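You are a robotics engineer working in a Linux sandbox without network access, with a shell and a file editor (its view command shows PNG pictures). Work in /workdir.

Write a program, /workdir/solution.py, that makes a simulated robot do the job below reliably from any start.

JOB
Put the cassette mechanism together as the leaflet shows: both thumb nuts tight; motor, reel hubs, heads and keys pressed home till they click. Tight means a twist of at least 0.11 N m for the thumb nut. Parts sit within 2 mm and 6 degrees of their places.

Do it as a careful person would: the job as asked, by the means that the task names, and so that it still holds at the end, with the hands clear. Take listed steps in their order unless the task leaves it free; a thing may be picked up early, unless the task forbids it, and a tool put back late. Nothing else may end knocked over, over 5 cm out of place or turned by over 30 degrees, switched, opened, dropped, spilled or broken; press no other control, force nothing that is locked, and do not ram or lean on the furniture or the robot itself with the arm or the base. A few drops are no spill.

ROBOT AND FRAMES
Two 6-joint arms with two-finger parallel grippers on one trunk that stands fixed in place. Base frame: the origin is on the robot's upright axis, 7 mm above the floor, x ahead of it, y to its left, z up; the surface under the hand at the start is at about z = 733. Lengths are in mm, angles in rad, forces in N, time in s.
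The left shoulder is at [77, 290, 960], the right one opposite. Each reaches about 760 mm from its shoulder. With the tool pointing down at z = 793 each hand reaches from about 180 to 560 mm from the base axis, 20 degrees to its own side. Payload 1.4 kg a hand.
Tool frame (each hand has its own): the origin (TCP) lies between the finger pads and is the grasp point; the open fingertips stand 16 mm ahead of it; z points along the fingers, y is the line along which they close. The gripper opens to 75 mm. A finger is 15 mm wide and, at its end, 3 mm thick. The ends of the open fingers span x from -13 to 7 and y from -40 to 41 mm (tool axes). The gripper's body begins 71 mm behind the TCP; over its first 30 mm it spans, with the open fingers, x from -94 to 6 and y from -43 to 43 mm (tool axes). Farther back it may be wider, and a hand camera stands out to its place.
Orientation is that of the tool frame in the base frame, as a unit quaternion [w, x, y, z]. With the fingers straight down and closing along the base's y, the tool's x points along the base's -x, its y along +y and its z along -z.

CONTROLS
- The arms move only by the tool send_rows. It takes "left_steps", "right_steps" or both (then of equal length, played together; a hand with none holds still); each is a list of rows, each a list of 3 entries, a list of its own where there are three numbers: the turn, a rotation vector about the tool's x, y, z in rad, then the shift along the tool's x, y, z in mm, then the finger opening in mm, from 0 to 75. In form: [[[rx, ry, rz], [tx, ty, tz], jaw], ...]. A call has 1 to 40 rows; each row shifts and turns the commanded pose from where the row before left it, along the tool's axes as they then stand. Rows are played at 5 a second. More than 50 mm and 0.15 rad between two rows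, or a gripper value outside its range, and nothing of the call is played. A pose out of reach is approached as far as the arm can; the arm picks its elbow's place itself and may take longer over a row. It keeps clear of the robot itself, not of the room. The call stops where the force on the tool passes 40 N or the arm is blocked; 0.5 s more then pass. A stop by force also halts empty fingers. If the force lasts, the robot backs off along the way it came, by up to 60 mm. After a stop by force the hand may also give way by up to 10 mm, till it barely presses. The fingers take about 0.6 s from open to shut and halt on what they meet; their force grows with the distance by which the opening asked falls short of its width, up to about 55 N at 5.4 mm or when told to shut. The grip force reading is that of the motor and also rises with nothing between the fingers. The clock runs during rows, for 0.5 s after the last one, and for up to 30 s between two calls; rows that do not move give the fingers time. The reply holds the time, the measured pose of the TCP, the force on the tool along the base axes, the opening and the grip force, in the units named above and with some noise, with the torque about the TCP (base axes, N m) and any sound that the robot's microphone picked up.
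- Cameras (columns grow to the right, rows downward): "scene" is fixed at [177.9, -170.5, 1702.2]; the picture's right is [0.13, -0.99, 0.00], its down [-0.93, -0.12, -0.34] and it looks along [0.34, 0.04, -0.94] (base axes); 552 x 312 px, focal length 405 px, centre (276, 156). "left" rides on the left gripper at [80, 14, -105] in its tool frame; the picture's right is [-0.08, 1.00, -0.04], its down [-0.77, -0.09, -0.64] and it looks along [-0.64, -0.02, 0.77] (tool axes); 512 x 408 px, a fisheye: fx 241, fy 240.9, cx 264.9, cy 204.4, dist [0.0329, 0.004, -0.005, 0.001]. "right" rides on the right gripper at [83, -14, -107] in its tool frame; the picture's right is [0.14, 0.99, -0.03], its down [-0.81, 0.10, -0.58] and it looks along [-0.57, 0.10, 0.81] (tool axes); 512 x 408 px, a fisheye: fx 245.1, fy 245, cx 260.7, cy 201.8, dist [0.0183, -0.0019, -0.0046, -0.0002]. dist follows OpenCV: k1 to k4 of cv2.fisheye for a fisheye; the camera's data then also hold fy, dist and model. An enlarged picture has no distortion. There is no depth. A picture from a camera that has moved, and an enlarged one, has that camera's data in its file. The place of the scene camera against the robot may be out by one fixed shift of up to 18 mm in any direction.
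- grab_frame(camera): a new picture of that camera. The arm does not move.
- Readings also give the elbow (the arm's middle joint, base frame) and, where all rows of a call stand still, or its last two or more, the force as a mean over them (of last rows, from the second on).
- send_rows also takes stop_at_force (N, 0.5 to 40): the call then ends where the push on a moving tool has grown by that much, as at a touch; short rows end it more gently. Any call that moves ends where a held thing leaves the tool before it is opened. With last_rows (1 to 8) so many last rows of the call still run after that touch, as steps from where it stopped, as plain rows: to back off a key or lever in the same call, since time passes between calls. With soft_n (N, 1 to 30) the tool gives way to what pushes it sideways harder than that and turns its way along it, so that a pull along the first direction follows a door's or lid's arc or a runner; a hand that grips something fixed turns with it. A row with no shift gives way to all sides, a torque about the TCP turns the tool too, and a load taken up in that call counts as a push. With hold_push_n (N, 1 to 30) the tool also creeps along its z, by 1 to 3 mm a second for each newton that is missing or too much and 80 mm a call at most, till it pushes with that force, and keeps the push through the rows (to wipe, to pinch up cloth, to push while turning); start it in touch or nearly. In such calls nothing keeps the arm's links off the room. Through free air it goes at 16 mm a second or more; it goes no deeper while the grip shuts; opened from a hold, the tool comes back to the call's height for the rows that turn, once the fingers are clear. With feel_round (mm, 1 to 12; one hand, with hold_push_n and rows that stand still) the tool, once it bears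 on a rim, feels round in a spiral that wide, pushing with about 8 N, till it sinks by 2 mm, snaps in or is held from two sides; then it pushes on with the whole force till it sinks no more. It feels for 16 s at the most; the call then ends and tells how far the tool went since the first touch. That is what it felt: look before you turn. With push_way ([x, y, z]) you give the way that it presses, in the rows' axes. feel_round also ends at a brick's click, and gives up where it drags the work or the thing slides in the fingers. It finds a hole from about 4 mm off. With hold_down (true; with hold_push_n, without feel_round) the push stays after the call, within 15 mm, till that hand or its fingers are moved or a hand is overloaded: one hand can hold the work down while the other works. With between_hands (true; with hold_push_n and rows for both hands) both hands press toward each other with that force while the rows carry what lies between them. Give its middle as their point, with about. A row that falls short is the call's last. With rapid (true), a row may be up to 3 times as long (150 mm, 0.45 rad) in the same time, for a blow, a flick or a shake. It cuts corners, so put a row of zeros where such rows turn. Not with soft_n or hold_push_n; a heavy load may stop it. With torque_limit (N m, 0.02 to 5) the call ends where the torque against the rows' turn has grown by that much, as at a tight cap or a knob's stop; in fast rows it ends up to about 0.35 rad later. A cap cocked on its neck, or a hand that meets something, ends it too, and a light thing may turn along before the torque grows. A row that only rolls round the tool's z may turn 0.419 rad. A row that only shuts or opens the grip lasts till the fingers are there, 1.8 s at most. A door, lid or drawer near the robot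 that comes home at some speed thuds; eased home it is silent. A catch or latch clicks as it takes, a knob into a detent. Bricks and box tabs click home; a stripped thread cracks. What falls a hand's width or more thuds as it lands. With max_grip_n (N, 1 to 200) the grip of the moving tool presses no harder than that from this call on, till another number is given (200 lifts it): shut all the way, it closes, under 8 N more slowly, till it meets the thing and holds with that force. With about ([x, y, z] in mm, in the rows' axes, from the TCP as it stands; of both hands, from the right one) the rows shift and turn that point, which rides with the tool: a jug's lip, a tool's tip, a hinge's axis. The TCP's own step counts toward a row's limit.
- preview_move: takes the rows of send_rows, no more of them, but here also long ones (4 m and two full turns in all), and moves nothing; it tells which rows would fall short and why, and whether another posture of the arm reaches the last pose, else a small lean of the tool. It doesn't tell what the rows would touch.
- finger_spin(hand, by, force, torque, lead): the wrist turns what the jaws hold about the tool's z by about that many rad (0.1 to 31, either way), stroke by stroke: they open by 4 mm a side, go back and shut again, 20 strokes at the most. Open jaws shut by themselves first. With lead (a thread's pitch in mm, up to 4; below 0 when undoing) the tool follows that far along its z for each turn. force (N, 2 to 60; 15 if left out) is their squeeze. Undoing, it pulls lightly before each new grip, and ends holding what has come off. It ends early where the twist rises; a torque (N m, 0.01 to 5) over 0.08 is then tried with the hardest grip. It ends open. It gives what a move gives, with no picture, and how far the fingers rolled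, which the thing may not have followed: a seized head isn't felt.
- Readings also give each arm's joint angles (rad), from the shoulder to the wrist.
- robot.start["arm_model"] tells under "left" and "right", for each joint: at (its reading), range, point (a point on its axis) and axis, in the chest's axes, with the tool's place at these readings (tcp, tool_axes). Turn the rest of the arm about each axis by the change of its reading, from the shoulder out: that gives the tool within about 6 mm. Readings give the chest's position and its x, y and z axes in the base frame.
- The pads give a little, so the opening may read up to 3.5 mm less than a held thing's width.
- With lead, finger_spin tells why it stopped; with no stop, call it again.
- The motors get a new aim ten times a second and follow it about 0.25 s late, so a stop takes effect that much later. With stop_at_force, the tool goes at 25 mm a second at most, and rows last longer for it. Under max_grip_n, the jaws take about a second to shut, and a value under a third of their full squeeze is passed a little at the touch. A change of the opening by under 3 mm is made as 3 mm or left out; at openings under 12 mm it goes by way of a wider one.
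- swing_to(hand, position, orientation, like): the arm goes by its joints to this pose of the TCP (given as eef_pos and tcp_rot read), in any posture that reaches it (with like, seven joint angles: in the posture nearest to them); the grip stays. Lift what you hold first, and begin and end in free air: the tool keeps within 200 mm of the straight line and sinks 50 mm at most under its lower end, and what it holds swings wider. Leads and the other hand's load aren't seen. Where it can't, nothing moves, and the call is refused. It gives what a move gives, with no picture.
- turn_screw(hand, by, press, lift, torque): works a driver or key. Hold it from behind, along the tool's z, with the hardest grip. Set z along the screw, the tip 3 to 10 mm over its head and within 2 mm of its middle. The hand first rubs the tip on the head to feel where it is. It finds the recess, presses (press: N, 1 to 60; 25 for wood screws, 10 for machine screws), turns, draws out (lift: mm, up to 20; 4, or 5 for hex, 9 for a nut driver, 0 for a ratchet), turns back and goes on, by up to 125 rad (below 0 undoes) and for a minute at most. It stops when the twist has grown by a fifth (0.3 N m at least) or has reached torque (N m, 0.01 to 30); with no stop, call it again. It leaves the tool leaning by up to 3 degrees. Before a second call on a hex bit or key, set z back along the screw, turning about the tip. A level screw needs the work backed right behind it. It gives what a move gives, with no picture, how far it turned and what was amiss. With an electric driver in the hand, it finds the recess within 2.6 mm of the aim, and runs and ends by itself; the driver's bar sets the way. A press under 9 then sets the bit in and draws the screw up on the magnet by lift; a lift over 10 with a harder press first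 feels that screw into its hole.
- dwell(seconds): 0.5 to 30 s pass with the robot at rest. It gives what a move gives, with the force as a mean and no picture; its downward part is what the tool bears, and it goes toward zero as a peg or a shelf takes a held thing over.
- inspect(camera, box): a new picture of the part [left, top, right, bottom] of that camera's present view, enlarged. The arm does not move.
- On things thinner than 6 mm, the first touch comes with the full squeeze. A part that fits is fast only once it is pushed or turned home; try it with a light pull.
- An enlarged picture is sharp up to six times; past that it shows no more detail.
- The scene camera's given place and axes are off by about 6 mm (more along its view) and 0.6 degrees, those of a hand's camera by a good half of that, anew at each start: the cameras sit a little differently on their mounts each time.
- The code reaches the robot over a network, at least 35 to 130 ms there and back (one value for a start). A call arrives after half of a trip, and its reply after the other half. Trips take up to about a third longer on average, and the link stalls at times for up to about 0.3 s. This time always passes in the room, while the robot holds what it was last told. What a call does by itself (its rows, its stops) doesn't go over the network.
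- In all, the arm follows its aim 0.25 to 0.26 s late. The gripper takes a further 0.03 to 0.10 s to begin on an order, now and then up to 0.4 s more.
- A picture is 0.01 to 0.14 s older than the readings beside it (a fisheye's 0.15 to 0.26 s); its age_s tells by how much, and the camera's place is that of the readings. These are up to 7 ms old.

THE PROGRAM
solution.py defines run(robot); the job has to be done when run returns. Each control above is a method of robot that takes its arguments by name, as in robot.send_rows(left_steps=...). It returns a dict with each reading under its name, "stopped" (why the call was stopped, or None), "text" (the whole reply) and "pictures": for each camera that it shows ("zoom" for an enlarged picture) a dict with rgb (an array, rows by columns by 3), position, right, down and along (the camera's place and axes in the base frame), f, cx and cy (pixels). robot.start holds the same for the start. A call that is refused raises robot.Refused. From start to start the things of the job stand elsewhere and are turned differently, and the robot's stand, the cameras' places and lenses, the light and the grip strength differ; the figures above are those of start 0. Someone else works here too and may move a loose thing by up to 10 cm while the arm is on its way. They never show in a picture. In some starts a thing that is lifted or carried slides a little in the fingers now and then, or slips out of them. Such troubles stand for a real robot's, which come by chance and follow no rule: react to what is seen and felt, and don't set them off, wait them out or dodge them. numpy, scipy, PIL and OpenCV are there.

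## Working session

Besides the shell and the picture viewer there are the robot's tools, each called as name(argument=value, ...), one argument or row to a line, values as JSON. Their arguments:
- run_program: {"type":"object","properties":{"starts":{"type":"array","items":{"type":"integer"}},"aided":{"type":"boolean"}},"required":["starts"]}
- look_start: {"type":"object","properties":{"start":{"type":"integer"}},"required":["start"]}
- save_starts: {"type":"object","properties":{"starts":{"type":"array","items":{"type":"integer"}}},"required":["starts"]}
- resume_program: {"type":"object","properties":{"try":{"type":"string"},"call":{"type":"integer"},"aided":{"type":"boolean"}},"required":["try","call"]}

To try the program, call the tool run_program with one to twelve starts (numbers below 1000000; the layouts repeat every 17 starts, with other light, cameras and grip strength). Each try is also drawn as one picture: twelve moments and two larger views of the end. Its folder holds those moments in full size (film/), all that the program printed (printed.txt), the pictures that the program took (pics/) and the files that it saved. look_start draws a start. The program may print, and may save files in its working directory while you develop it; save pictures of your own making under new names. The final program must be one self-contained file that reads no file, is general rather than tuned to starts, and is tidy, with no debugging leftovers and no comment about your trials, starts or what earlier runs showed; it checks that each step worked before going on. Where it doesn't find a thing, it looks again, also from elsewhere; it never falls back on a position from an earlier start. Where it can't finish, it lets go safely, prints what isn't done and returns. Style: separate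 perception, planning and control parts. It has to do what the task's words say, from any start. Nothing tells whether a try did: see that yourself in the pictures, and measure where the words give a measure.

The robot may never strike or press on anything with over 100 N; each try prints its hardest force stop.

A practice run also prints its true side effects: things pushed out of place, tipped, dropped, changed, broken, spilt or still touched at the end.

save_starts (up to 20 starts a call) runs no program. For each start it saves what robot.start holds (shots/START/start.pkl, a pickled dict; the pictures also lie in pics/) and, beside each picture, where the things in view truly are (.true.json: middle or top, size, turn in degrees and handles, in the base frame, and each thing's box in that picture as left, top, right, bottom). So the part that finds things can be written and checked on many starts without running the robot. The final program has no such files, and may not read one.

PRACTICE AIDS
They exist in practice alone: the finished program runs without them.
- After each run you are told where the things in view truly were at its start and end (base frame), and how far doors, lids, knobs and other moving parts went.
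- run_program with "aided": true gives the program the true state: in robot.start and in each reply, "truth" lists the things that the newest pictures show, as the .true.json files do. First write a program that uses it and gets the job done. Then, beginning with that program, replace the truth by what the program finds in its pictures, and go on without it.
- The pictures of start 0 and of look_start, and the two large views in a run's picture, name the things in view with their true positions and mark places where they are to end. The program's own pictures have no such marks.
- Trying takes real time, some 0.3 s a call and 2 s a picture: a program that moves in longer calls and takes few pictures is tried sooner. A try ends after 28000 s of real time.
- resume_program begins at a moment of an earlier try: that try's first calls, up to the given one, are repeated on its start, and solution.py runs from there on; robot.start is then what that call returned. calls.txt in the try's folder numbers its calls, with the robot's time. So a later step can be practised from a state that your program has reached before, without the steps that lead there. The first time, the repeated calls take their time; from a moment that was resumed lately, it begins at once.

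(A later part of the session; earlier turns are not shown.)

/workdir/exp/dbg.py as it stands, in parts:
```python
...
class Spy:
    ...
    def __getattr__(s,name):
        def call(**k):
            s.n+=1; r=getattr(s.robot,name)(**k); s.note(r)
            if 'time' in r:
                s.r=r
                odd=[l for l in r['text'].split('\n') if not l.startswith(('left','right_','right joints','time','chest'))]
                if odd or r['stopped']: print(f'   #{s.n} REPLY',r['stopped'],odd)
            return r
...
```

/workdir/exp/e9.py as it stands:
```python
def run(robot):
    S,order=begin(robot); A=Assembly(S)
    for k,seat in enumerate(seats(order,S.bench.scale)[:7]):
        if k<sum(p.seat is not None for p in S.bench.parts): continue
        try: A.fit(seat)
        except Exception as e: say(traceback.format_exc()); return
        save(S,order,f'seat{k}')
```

```bash
cd /workdir && cat > tools/lg.sh <<'E'
#!/bin/bash
# lg.sh run start : log after the survey, compacted
sed -n '/surveyed\|resumed/,$p' /workdir/runs/$1_start$2/log.txt | sed 's/np.float64//g; s/np.float32//g; s/array//g; s/ cpu=[0-9]*//; s/  */ /g; s/\[ /[/g' | grep -v '^ *File\|\^\^\|~~' | cut -c1-190
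E
chmod +x tools/lg.sh; tools/lg.sh 016 4; tools/lg.sh 016 12 | head -90
```

```text
#112 t=222 surveyed; missing Counter({'deck plate': 1})
#113 t=228 PLAN reel gear [536.47 29.36 742.79] ('left', (10.9), (20.9), 'cost', (2.8), 'tilt', 20, None)
#116 t=236 lying 0.76 moved(tool) [1.26 -0.31 2.24] turn [0.08 0.12 -0.03] w 20.7
#118 t=238 lying 0.73 moved(tool) [0.1 -0.74 0.18] turn [-0.04 -0.01 0.01] w 20.7
#120 t=241 lying 0.7 moved(tool) [0.2 -0.04 0.23] turn [0.04 0.01 -0.01] w 20.7
#122 t=244 lying 0.72 moved(tool) [0.12 0.83 -0.1 ] turn [-0. 0.06 -0. ] w 20.7
#124 t=247 lying 0.73 moved(tool) [-0.21 -0.2 -0.1 ] turn [0.06 -0.11 -0.02] w 20.7
#124 t=247 Traceback (most recent call last):
 try: A.fit(seat)
 handling.take()
 raise Setback(f"the fingers didn't get round the {part.kind.name}")
<run_path>.Setback: the fingers didn't get round the reel gear

#115 t=231 surveyed; missing Counter({'deck plate': 1})
 #116 REPLY None ['head pan, tilt: [-0.215, 1.107]']
#116 t=247 PLAN reel gear [520.26 101.36 755.29] ('left', (10.2), (20.2), 'cost', (3.0), 'tilt', 20, None)
 #117 REPLY None ['head pan, tilt: [-0.215, 1.107]']
 #118 REPLY None ['head pan, tilt: [-0.215, 1.107]']
#119 t=254 lying 0.87 moved(tool) [0.77 -0.08 1.7 ] turn [0.21 0.11 -0.08] w 20.0
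 #120 REPLY None ['head pan, tilt: [-0.215, 1.107]']
#121 t=257 lying 0.84 moved(tool) [0.01 0.51 0.6 ] turn [0.04 -0.03 -0.01] w 20.0
 #122 REPLY None ['head pan, tilt: [-0.215, 1.107]']
#123 t=260 lying 0.86 moved(tool) [0.25 -0.53 -0.35] turn [0.04 0.03 -0.01] w 20.0
 #124 REPLY None ['head pan, tilt: [-0.215, 1.107]']
#125 t=262 lying 0.87 moved(tool) [-0.16 -0.17 0.13] turn [-0.03 -0.04 0.01] w 20.0
 #126 REPLY None ['head pan, tilt: [-0.215, 1.107]']
 #127 REPLY None ['head pan, tilt: [-0.215, 1.107]']
#128 t=266 held 0.84 moved(tool) [-1.47 0.17 -1.7 ] turn [0.01 -0.06 -0. ] w 8.9
 #129 REPLY None ['head pan, tilt: [-0.215, 1.107]']
 #130 REPLY None ['head pan, tilt: [-0.215, 1.107]']
#131 t=272 held 0.85 moved(tool) [0.02 -0.02 0.03] turn [0.02 0.08 -0.01] w 8.9
#132 t=272 seat 0.72 chassis moved [-0.05 0.19 -0. -0.03 0.28 0.47] OFF(cam az) [2.17 -0.5 29.84] [0.19 0.37 0.11]
 #133 REPLY None ['head pan, tilt: [-0.215, 1.107]']
#134 t=275 held 0.85 moved(tool) [-0.02 0. -0.01] turn [0.02 -0.18 -0.01] w 8.9
#135 t=275 seat 0.72 chassis moved [-0.01 -0.1 -0.02 0.14 -0.05 0.02] OFF(cam az) [1.94 -0.15 22.83] [0.04 0.38 -0.16]
 #136 REPLY None ['head pan, tilt: [-0.215, 1.107]']
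#137 t=278 held 0.83 moved(tool) [0. -0. 0.] turn [-0.01 0.01 0. ] w 8.9
#138 t=278 seat 0.73 chassis moved [0.03 0.09 0.05 -0.16 0.03 -0.1 ] OFF(cam az) [0.12 -1.48 28.44] [-0.1 0.06 0.14]
 #139 REPLY None ['head pan, tilt: [-0.215, 1.107]']
#140 t=281 held 0.84 moved(tool) [0. 0. -0.] turn [0. -0.01 -0. ] w 8.9
#141 t=281 seat 0.72 chassis moved [-0.03 -0.01 -0.12 -0.18 -1.12 -0. ] OFF(cam az) [0.43 -1.98 28.34] [0.09 -0.03 0.14]
 #142 REPLY None ['head pan, tilt: [-0.215, 1.107]']
#143 t=284 held 0.85 moved(tool) [0. 0. -0.] turn [0.01 0.01 -0. ] w 8.9
#144 t=284 seat 0.72 chassis moved [-0. 0.07 0.14 0.14 1.2 0.1 ] OFF(cam az) [0.11 1.32 26.31] [-0.04 0.12 -0.24]
 #145 REPLY None ['head pan, tilt: [-0.215, 1.107]']
#146 t=287 held 0.85 moved(tool) [0.01 0. -0.04] turn [-0.02 0.17 0.01] w 8.9
#147 t=287 seat 0.73 chassis moved [-0.05 0.03 -0.03 0.04 0.18 -0.11] OFF(cam az) [-0.76 0.01 26.56] [0.19 0.15 -0.09]
 #148 REPLY None ['head pan, tilt: [-0.215, 1.107]']
#148 t=289 sink by 6.3 left [0.51 -0.95 5.86] F [1.9 -2.2 2.7]
 #149 REPLY None ['head pan, tilt: [-0.215, 1.107]']
 #150 REPLY None ['head pan, tilt: [-0.215, 1.107]']
#151 t=292 held 0.85 moved(tool) [0.02 0. -0.02] turn [0.01 0.03 -0. ] w 8.9
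#152 t=292 seat 0.72 chassis moved [0.03 -0.15 0.11 -0.03 -0.52 0.27] OFF(cam az) [1.7 -0.16 26.43] [-0.1 0.29 0.02]
 #153 REPLY None ['head pan, tilt: [-0.215, 1.107]']
#154 t=295 held 0.84 moved(tool) [-0.01 -0. 0.01] turn [-0. 0. 0.] w 8.9
#155 t=295 seat 0.72 chassis moved [0.01 0.07 -0.08 -0.06 0.07 -0.23] OFF(cam az) [-1.45 -1.23 29.15] [0.15 -0.43 0.11]
 #156 REPLY None ['head pan, tilt: [-0.215, 1.107]']
#157 t=298 held 0.85 moved(tool) [0. 0. -0.01] turn [-0. -0.01 0. ] w 8.9
#158 t=298 seat 0.72 chassis moved [0.01 -0. -0.1 0.03 0.03 -0.08] OFF(cam az) [0.07 -0.31 28.63] [0.06 0.12 -0.03]
 #159 REPLY None ['head pan, tilt: [-0.215, 1.107]']
#159 t=300 sink by 8.4 left [-1.47 1.41 -5.6 ] F [-4.9 4.4 -0.5]
 #160 REPLY None ['head pan, tilt: [-0.215, 1.107]']
#160 t=303 sink by 18.7 left [-0.38 1.61 5.87] F [5.7 -5.6 1.9]
#161 t=303 held 0.84 moved(tool) [-0.03 -0. 0.03] turn [-0.01 -0.03 0. ] w 8.9
#162 t=303 seat 0.73 chassis moved [0.02 -0.17 0.17 0.34 0.62 0.26] OFF(cam az) [1.6 0.07 1.61] [0.04 0.03 0.16]
 #163 REPLY None ['head pan, tilt: [-0.215, 1.107]']
 #164 REPLY None ['head pan, tilt: [-0.215, 1.107]']
 #165 REPLY None ['head pan, tilt: [-0.215, 1.107]']
#165 t=307 PLAN reel gear [437.63 226.17 747.35] ('left', (10.2), (20.2), 'cost', (3.3), 'tilt', 30, None)
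 #166 REPLY None ['head pan, tilt: [-0.215, 1.107]']
 #167 REPLY None ['head pan, tilt: [-0.215, 1.107]']
#168 t=313 lying 0.8 moved(tool) [2.67 -0.18 1.73] turn [0.24 -0.44 -0.14] w 19.9
 #169 REPLY None ['head pan, tilt: [-0.215, 1.107]']
#170 t=316 lying 0.77 moved(tool) [0.22 0.14 0.14] turn [-0.07 -0. 0.04] w 19.9
 #171 REPLY None ['head pan, tilt: [-0.215, 1.107]']
 #172 REPLY None ['head pan, tilt: [-0.215, 1.107]']
#173 t=319 held 0.8 moved(tool) [0.24 0.19 -0.79] turn [-0.06 0.22 0.03] w 8.3
 #174 REPLY None ['head pan, tilt: [-0.215, 1.107]']
 #175 REPLY None ['head pan, tilt: [-0.215, 1.107]']
#176 t=326 held 0.81 moved(tool) [0.07 0.01 -0.1 ] turn [0. 0.03 -0. ] w 8.3
#177 t=326 seat 0.72 chassis moved [0.27 -0.02 0.13 0.17 -0.04 0.22] OFF(cam az) [1.75 0.56 33.74] [0.3 0.3 -0.13]
 #178 REPLY None ['head pan, tilt: [-0.215, 1.107]']
#179 t=328 held 0.83 moved(tool) [0.01 0. -0.01] turn [-0.01 0.07 0. ] w 8.3
#180 t=328 seat 0.74 chassis moved [-0.15 0.02 -0.11 0.1 -0.02 0.62] OFF(cam az) [1.95 0.34 24.17] [-0.01 0.05 0.22]
 #181 REPLY None ['head pan, tilt: [-0.215, 1.107]']
#182 t=331 held 0.8 moved(tool) [-0.01 -0. 0. ] turn [0.03 -0.01 -0.02] w 8.3
#183 t=331 seat 0.73 chassis moved [0.11 -0.01 0.12 0.18 -0.03 -0.42] OFF(cam az) [-0.52 0.28 30.87] [-0.21 0.06 -0.32]
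 #184 REPLY None ['head pan, tilt: [-0.215, 1.107]']
#184 t=334 sink by 10.6 left [2.79 -2.16 5.85] F [-0.2 -0.3 1.4]
 #185 REPLY None ['head pan, tilt: [-0.215, 1.107]']
 #186 REPLY None ['head pan, tilt: [-0.215, 1.107]']
#187 t=337 held 0.81 moved(tool) [0. -0.01 -0.03] turn [0.01 0.2 -0.01] w 8.3
#188 t=337 seat 0.74 chassis moved [0.02 -0.01 0.03 0.11 0.12 0.26] OFF(cam az) [-1.15 -0.6 27.22] [0.12 0.02 -0.14]
 #189 REPLY None ['head pan, tilt: [-0.215, 1.107]']
#190 t=340 held 0.81 moved(tool) [-0. 0. 0.] turn [-0. 0. 0.] w 8.3
#191 t=340 seat 0.74 chassis moved [-0.04 -0. -0.06 -0.08 -0.21 -0.08] OFF(cam az) [0.53 -0.52 26.2 ] [0.32 0.22 0.03]
 #192 REPLY None ['head pan, tilt: [-0.215, 1.107]']
#192 t=341 sink by 6.0 left [2.51 -2.82 5.78] F [1.1 -1.1 2.2]
 #193 REPLY None ['head pan, tilt: [-0.215, 1.107]']
 #194 REPLY None ['head pan, tilt: [-0.215, 1.107]']
#195 t=345 held 0.81 moved(tool) [0.01 -0. -0.01] turn [0. 0.01 -0. ] w 8.3
#196 t=345 seat 0.74 chassis moved [0.02 0.08 0.02 0.13 0.16 -0.02] OFF(cam az) [-0.5 0.9 28.01] [0.04 -0.04 0.25]
 #197 REPLY None ['head pan, tilt: [-0.215, 1.107]']
```

```bash
cd /workdir && sed -i "s/'time','chest'))\]/'time','chest','head'))]/" exp/dbg.py; sed -n 128,140p runs/016_start12/calls.txt | cut -c1-300; cat exp/e6.py; cat exp/e7.py; cat exp/k1.py
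```

```text
128 266.1 s inspect
129 269.4 s send_rows
130 272.1 s send_rows
131 272.2 s inspect
132 272.4 s inspect
133 275.0 s send_rows
134 275.1 s inspect
135 275.4 s inspect
136 277.9 s send_rows
137 278.0 s inspect
138 278.2 s inspect
139 280.8 s send_rows
140 280.9 s inspect
def run(robot):
    b=B(robot); h='right'; rng=np.random.default_rng(0); np.set_printoptions(precision=1,suppress=True,linewidth=200)
    b.go('left',tool([330,330,1040.],-0.35,0.45))
    T0=tool([500,-100,830.],0.4,0.4,0,0.); b.go(h,T0,jaw=0,tail=3); LAG=np.array([0.13,0.4,0.22,0.15,0.27,0.23])*DEG
    pos=lambda T=T0: b.T(h)[:3,3]-T[:3,3]
    def show(t,a): print(t,np.round(a,1).tolist())
    r=[]
    for k in range(8): b.play(h,[shift(0,0,.01*(-1)**k)@T0]); r.append(pos())
    show('tiny',r)
    for name,zs in (('fast',[12,12,0,0]),('slow',[12,12,10,8,6,4,2,0,0])):
        r=[]
        for k in range(8): b.play(h,[shift(0,0,z)@T0 for z in zs]); r.append(pos())
        print(name,np.mean(r,0),np.std(r,0).round(2).tolist())
    for name in ('integ','centre'):
        N=[];D=[]
        for k in range(10):
            T=shift(*rng.uniform(-4,4,2),0)@T0; b.play(h,[shift(0,0,z)@T for z in (10,10,6,2,-2)]); bias=np.zeros(6); qt=backward(h,T)
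            for n in range(10):
                e=-pos(T)
                if np.hypot(*e[:2])<.45 and abs(e[2])<1.5: break
                if name=='integ': b.play(h,[shift(e*(.9,.9,.5))@b.cmd[h]])
                else:
                    q=backward(h,b.T(h)); dq=backward(h,shift(e*(1,1,.6))@b.T(h))-q
                    if n: bias+=.4*dq
                    b.play(h,[forward(h,q+dq+bias+LAG*np.clip(dq/(.06*DEG),-1,1))])
            N.append(n); p=pos(T); c=b.cmd[h]; b.play(h,[shift(0,0,-z)@c for z in (2,4,6)]); D.append(pos(T)-p)
        print(name,N,np.mean(D,0),np.std(D,0).round(2).tolist())
def run(robot):
    b=B(robot); h='right'; out={}
    b.go('left',tool([330,330,1040.],-0.35,0.45))
    T0=tool([520,-300,830.],0.,0.4,0,0.); b.go(h,T0,jaw=20,tail=3)
    def P(Ts,tag,**k):
        b.play(h,Ts,**k)
        out.setdefault(tag,[]).append((Ts[-1],b.T(h),b.r[h+'_joint angles'],b.r[h+'_contact_force'],b.r[h+'_wrist_torque'],b.r['time']))
    for ax,st,n in ((0,.15,50),(1,.15,40),(0,-.5,25),(1,-.5,20),(2,-.5,25),(2,-1.5,15)):
        for k in range(n): P([shift(np.eye(3)[ax]*st)@b.cmd[h]],f'{"xyz"[ax]}{st}')
    for k in range(20): P([shift(0,0,.08*i)@b.cmd[h] for i in range(1,11)],'z10x.08')
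    for a in (.1,.3,1):
        for k in range(12): P([shift(0,0,a*(-1)**k)@b.cmd[h]],'alt')
    pickle.dump(out,open('log.pkl','wb'))
exec(open('/workdir/tools/load.py').read())
def jac(h,q):
    fr=link_frames(h,q); piv=[ARM_BASE[h]]+[f[:3,3] for f in fr[:5]]
    ax=[fr[k][:3,a] for k,a in enumerate(JOINT_AXES)]
    return np.array([np.r_[a,np.cross(a,fr[5][:3,3]-p)] for a,p in zip(ax,piv)]).T
D=[];Tq=[];La=[]
ims=[]
for f in sorted(glob.glob('data/00*.pkl')):
    L=pickle.load(open(f,'rb'))
    for e in L:
        h=e['hand']
        if h=='scene' or e['tag'] in('tile','fingers','wide'): continue
        q=backward(h,camframe(e['pic'])@inv(L[0]['mount'][h])); qc=backward(h,e['cmd'])
        D.append(qc-q); Tq.append(jac(h,q).T@np.r_[1000*np.array(e['r'][h+'_wrist_torque']),e['r'][h+'_contact_force']]); La.append(e['last'])
    if 0:
        c=L[0]['cal']; X,Y=np.meshgrid(np.arange(-400,440,1.),-np.arange(-330,240,1.)); P=apply(c['chassis'],np.stack([X,Y,X*0-6],-1)*c['scale'])
        best=np.zeros(X.shape); out=np.zeros(X.shape+(3,),np.uint8)
        for e in L:
            if e['hand']!='scene' and e['tag'] in('board',):
                v=View(e['pic'],e['frame']); u=v.project(P).astype(np.float32); im=cv2.remap(v.rgb[...,::-1],u[...,0],u[...,1],cv2.INTER_LINEAR)
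                w=v.shows(u)*(im.sum(2)>100)/np.linalg.norm(P-v.eye,axis=2)+1e-9*v.shows(u); out[w>best]=im[w>best]; best=np.maximum(best,w)
        for x in range(0,840,100): out[::6,x]=255
        for y in range(30,570,100): out[y,::6]=255
        ims.append(out)

D,Tq,La=map(np.array,(D,Tq,La))
for k in range(6):
    ok=np.abs(D[:,k])<.02
    p=np.polyfit(D[ok,k],Tq[ok,k],1); big=ok&(np.abs(La[:,k])>.03)
    print(k,p,np.std(Tq[ok,k]-np.polyval(p,D[ok,k])).round(3),'lag',np.median((D*np.sign(La))[big,k])/DEG,np.std((D*np.sign(La))[big,k])/DEG,'torque',np.median((Tq*np.sign(La))[big,k]).round(3),np.std((Tq*np.sign(La))[big,k]).round(3))
```

```bash
cd /workdir && wc -l src/*.py exp/dbg.py exp/e9.py
```

```text
    89 src/s10_geometry.py
    67 src/s15_kinematics.py
   136 src/s20_shapes.py
   287 src/s30_things.py
   235 src/s40_fitting.py
   104 src/s45_calibration.py
   135 src/s50_looking.py
   167 src/s55_parts.py
   298 src/s60_planning.py
   121 src/s70_arm.py
   210 src/s80_station.py
   143 src/s85_handling.py
    41 src/s90_job.py
   124 exp/dbg.py
     7 exp/e9.py
  2164 total
```

```bash
cd /workdir && cat src/s10_geometry.py src/s15_kinematics.py src/s70_arm.py
```

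```text
import copy
import itertools
from collections import Counter, namedtuple

import cv2
import numpy as np
from scipy.optimize import least_squares
from scipy.spatial import cKDTree
from scipy.spatial.transform import Rotation

# =====================================================================================
# GEOMETRY
# =====================================================================================

EX, EY, EZ = np.eye(3)
DEG = np.pi / 180


def unit(v):
    v = np.asarray(v, float)
    return v / (np.linalg.norm(v, axis=-1, keepdims=True) + 1e-12)


def rot(vector):
    """Rotation matrix of a rotation vector."""
    return cv2.Rodrigues(np.asarray(vector, float))[0]


def rotvec(matrix):
    return Rotation.from_matrix(matrix[..., :3, :3]).as_rotvec()


def pose(rotation=None, position=(0, 0, 0)):
    out = np.eye(4)
    if rotation is not None:
        out[:3, :3] = rotation
    out[:3, 3] = position
    return out


def shift(x, y=None, z=None):
    return pose(None, x if y is None else (x, y, z))


def turn(vector, about=(0, 0, 0)):
    """The motion that turns by a rotation vector about a point."""
    rotation = rot(vector)
    return pose(rotation, about - rotation @ np.asarray(about, float))


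def inv(frame):
    return pose(frame[:3, :3].T, -frame[:3, :3].T @ frame[:3, 3])


def apply(frame, points):
    return np.asarray(points, float) @ frame[:3, :3].T + frame[:3, 3]


def nudge(frame, step):
    """The frame after a step [turn, shift] along its own axes."""
    return frame @ pose(rot(step[:3]), step[3:6])


def step_between(frame, other):
    """The step [turn, shift], along the axes of frame, that leads to other."""
    change = inv(frame) @ other
    return np.r_[rotvec(change), change[:3, 3]]


def angle_between(a, b):
    return np.arccos(np.clip(np.dot(unit(a), unit(b)), -1, 1))


def swing(a, b):
    """The shortest rotation vector that takes direction a to direction b."""
    axis = np.cross(a, b)
    if np.linalg.norm(axis) < 1e-9:
        axis = np.cross(a, EX if abs(unit(a)[0]) < 0.9 else EY)
    return unit(axis) * angle_between(a, b)


def wrap(angle):
    return (angle + np.pi) % (2 * np.pi) - np.pi


def heading(vector):
    return np.arctan2(vector[1], vector[0])


# =====================================================================================
# KINEMATICS. Joints: azimuth, three pitches, wrist swing, roll; the same for both arms.
# =====================================================================================

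SIDES = {"left": 1, "right": -1}
ARM_BASE = {hand: np.array([60.0, 300.0 * side, 960.0]) for hand, side in SIDES.items()}
JOINT_AXES = (2, 1, 1, 1, 0, 2)
LINKS = np.array([[20, 0, 0], [0, 0, 264], [-60, 0, 245], [0, 0, 73.8], [0, 0, 0], [44, 0, 166.5]])
JOINT_LOW = np.array([-1.9, -1.2, 0.42, -1.5, -1.45, -2.02])
JOINT_HIGH = np.array([1.9, 2.0, 2.95, 1.5, 1.45, 2.02])
TOOL_DOWN = np.diag([-1.0, 1.0, -1.0])


def link_frames(hand, joints):
    """The frames at the far ends of the six links (the last is the tool's), for any array of postures."""
    joints = np.asarray(joints, float)
    frame, frames = shift(ARM_BASE[hand]), []
    for k, axis in enumerate(JOINT_AXES):
        a, b = (axis + 1) % 3, (axis + 2) % 3
        step = np.tile(np.eye(4), joints.shape[:-1] + (1, 1))
        step[..., a, a] = step[..., b, b] = np.cos(joints[..., k])
        step[..., b, a] = np.sin(joints[..., k])
        step[..., a, b] = -step[..., b, a]
        step[..., :3, 3] = step[..., :3, :3] @ LINKS[k]
        frame = frame @ step
        frames.append(frame)
    return frames


def forward(hand, joints):
    return link_frames(hand, joints)[-1]


def backward(hand, tools):
    """Joints for any array of tool frames; out of reach, the elbow comes out below its range."""
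    rotation = tools[..., :3, :3]
    wrist = tools[..., :3, 3] - rotation @ LINKS[5] - ARM_BASE[hand]
    azimuth = np.arctan2(wrist[..., 1], wrist[..., 0])
    cos, sin = np.cos(azimuth)[..., None], np.sin(azimuth)[..., None]
    outward = cos * rotation[..., 0, :] + sin * rotation[..., 1, :]
    sideways = cos * rotation[..., 1, :] - sin * rotation[..., 0, :]
    pitch = np.arctan2(outward[..., 2], rotation[..., 2, 2]) % (2 * np.pi)
    out = np.hypot(wrist[..., 0], wrist[..., 1]) - LINKS[0, 0] - LINKS[3, 2] * np.sin(pitch)
    up = wrist[..., 2] - LINKS[3, 2] * np.cos(pitch)
    upper, lower = np.linalg.norm(LINKS[1:3], axis=1)
    stretch = (out ** 2 + up ** 2 - upper ** 2 - lower ** 2) / (2 * upper * lower)
    bend = np.arccos(np.clip(stretch, -1, 1))
    shoulder = np.arctan2(out, up) - np.arctan2(lower * np.sin(bend), upper + lower * np.cos(bend))
    elbow = bend - np.arctan2(LINKS[2, 0], LINKS[2, 2]) - np.maximum(stretch - 1, 0)
    return np.stack([azimuth, shoulder, elbow, pitch - shoulder - elbow,
                     -np.arcsin(np.clip(sideways[..., 2], -1, 1)),
                     np.arctan2(sideways[..., 0], sideways[..., 1])], -1)


def jacobian(hand, joints, point):
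    """The turn and shift (base axes) of a point that rides on the tool, for each joint's turn."""
    frames = link_frames(hand, joints)
    pivots = np.array([ARM_BASE[hand]] + [frame[:3, 3] for frame in frames[:5]])
    axes = np.array([frame[:3, axis] for frame, axis in zip(frames, JOINT_AXES)])
    return np.c_[axes, np.cross(axes, point - pivots)].T


def joint_room(joints):
    """How far (rad) the tightest joint is from the end of its range; below 0 beyond it."""
    return np.minimum(joints - JOINT_LOW, JOINT_HIGH - joints).min(-1)


# =====================================================================================
# CONTROL: one arm
# =====================================================================================


class Setback(Exception):
    """A step didn't go as planned; it may be tried again."""


def read_tool(reply, hand):
    w, x, y, z = reply[f"{hand}_tcp_rot"]
    return pose(Rotation.from_quat([x, y, z, w]).as_matrix(), reply[f"{hand}_eef_pos"])


class Arm:
    """Drives an arm by its joints, making up for their friction and play, and pushes through their springs."""

    LAG = DEG * np.array([0.13, 0.42, 0.25, 0.15, 0.27, 0.23])  # how far friction keeps a joint behind
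    DEAD_BAND = LAG + np.abs(Calibration.USUAL[2])
    STIFFNESS = np.array([80, 80, 80, 10, 10, 10.0])  # N m a radian

    def __init__(self, robot, hand, calibration):
        self.robot, self.hand, self.calibration = robot, hand, calibration
        self.opening, self.play, self.clicked = 75.0, np.zeros(6), False
        self._read(robot.start)
        self.command = self.joints

    def _read(self, reply):
        self.read_tool = read_tool(reply, self.hand)
        self.joints = backward(self.hand, self.read_tool)
        self.width = reply[f"{self.hand}_gripper_width"]
        self.force = np.array(reply[f"{self.hand}_contact_force"])
        self.torque = np.array(reply[f"{self.hand}_wrist_torque"])
        self.clicked |= "click" in reply["text"]

    @property
    def posture(self):
        return Posture(self.joints, self.play)

    @property
    def tool(self):
        return self.calibration.tool(self.hand, self.posture)

    def _rows(self, target):
        """Rows that take the command to these joints."""
        for count in itertools.count(1):
            frames = forward(self.hand, np.linspace(self.command, target, count + 1))
            steps = np.array([step_between(a, b) for a, b in zip(frames, frames[1:])])
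            if np.linalg.norm(steps[:, :3], axis=1).max() < 0.145 and np.linalg.norm(steps[:, 3:], axis=1).max() < 45:
                self.play = np.clip(self.play + (target - self.command) / self.DEAD_BAND, -1, 1)
                self.command = target
                return [[step[:3].tolist(), step[3:].tolist(), float(self.opening)] for step in steps]

    def follow(self, postures, **options):
        """Command these joints one after the other."""
        rows = [row for posture in postures for row in self._rows(posture)]
        for k in range(0, len(rows), 40):
            reply = self.robot.send_rows(**{f"{self.hand}_steps": rows[k:k + 40]}, **options)
            self._read(reply)
            if reply["stopped"]:
                self.command = self.joints + self.play * self.LAG
                raise Setback(f"the {self.hand} arm was stopped: {reply['stopped']}")

    def _trim(self):
        """In free air, what the joints miss beyond their lag tells how the command has drifted."""
        drift = self.joints + self.play * self.LAG - self.command
        self.command = self.command + drift - np.clip(0.4 * drift, -0.15 * DEG, 0.15 * DEG)

    def go(self, postures):
        """Move through free air and come to rest."""
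        self.follow(list(postures) + [postures[-1]] * 2)
        self._trim()

    def joints_for(self, tool):
        return self.calibration.motor_joints(self.hand, tool)

    def descent(self, tool, height, pace=2.0):
        """Commands that bring the tool straight down to a frame, each joint arriving from a known side."""
        heights = np.r_[np.arange(0, min(height, 3 * pace), pace), np.arange(3 * pace, height - 1, 4 * pace), height][::-1]
        tools = np.array([shift(0, 0, h) @ tool for h in heights])
        change = self.joints_for(tools[-1]) - self.joints_for(tools[0])
        way = np.where(change > -0.005 * DEG * height, 1.0, -1.0)
        line = self.calibration.motor_joints(self.hand, tools, way) + way * self.LAG
        run_up = line[0] - way * np.maximum(2 * self.DEAD_BAND + 0.2 * DEG - np.abs(change), 0)
        return [run_up, run_up] + list(line)

    def line(self, tool, pace=8.0):
        """Commands that take the tool straight on to a frame nearby."""
        step = step_between(self.tool, tool)
        shares = np.linspace(0, 1, 2 + int(np.linalg.norm(step[3:]) / pace))[1:]
        change = self.joints_for(tool) - self.joints_for(self.tool)
        way = np.clip(self.play + change / (0.05 * DEG), -1, 1)
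        tools = np.array([nudge(self.tool, share * step) for share in shares])
        return list(self.calibration.motor_joints(self.hand, tools, way) + way * self.LAG)

    def rise(self, height):
        self.go(self.line(shift(0, 0, height) @ self.tool))

    def sink(self, tool, pace=2.5):
        """Move on toward a frame, into contact; returns how far above it the tool has stayed."""
        commands = self.line(tool, pace)
        self.follow(commands + commands[-1:])
        return self.tool[2, 3] - tool[2, 3]

    def relax(self):
        """Stop pressing on whatever the tool touches."""
        self.follow([self.joints] * 2)

    def pushing(self, point, force, twist=0.0):
        """The change of command that presses down at a point (N) and turns clockwise about it (N m)."""
        moves = jacobian(self.hand, self.joints, apply(self.read_tool @ inv(self.tool), point))
        down = self.read_tool[:3, :3] @ self.tool[:3, :3].T @ -EZ
        torques = np.r_[twist * down, force * down / 1000] @ moves
        return torques * (1 / self.STIFFNESS + self.calibration.errors[self.hand][1]) + self.LAG * np.tanh(
            torques / (self.STIFFNESS * self.LAG))

    def set_fingers(self, opening, **options):
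        self.opening = min(opening, 75.0)
        self.follow([self.command] * 2, **options)
```

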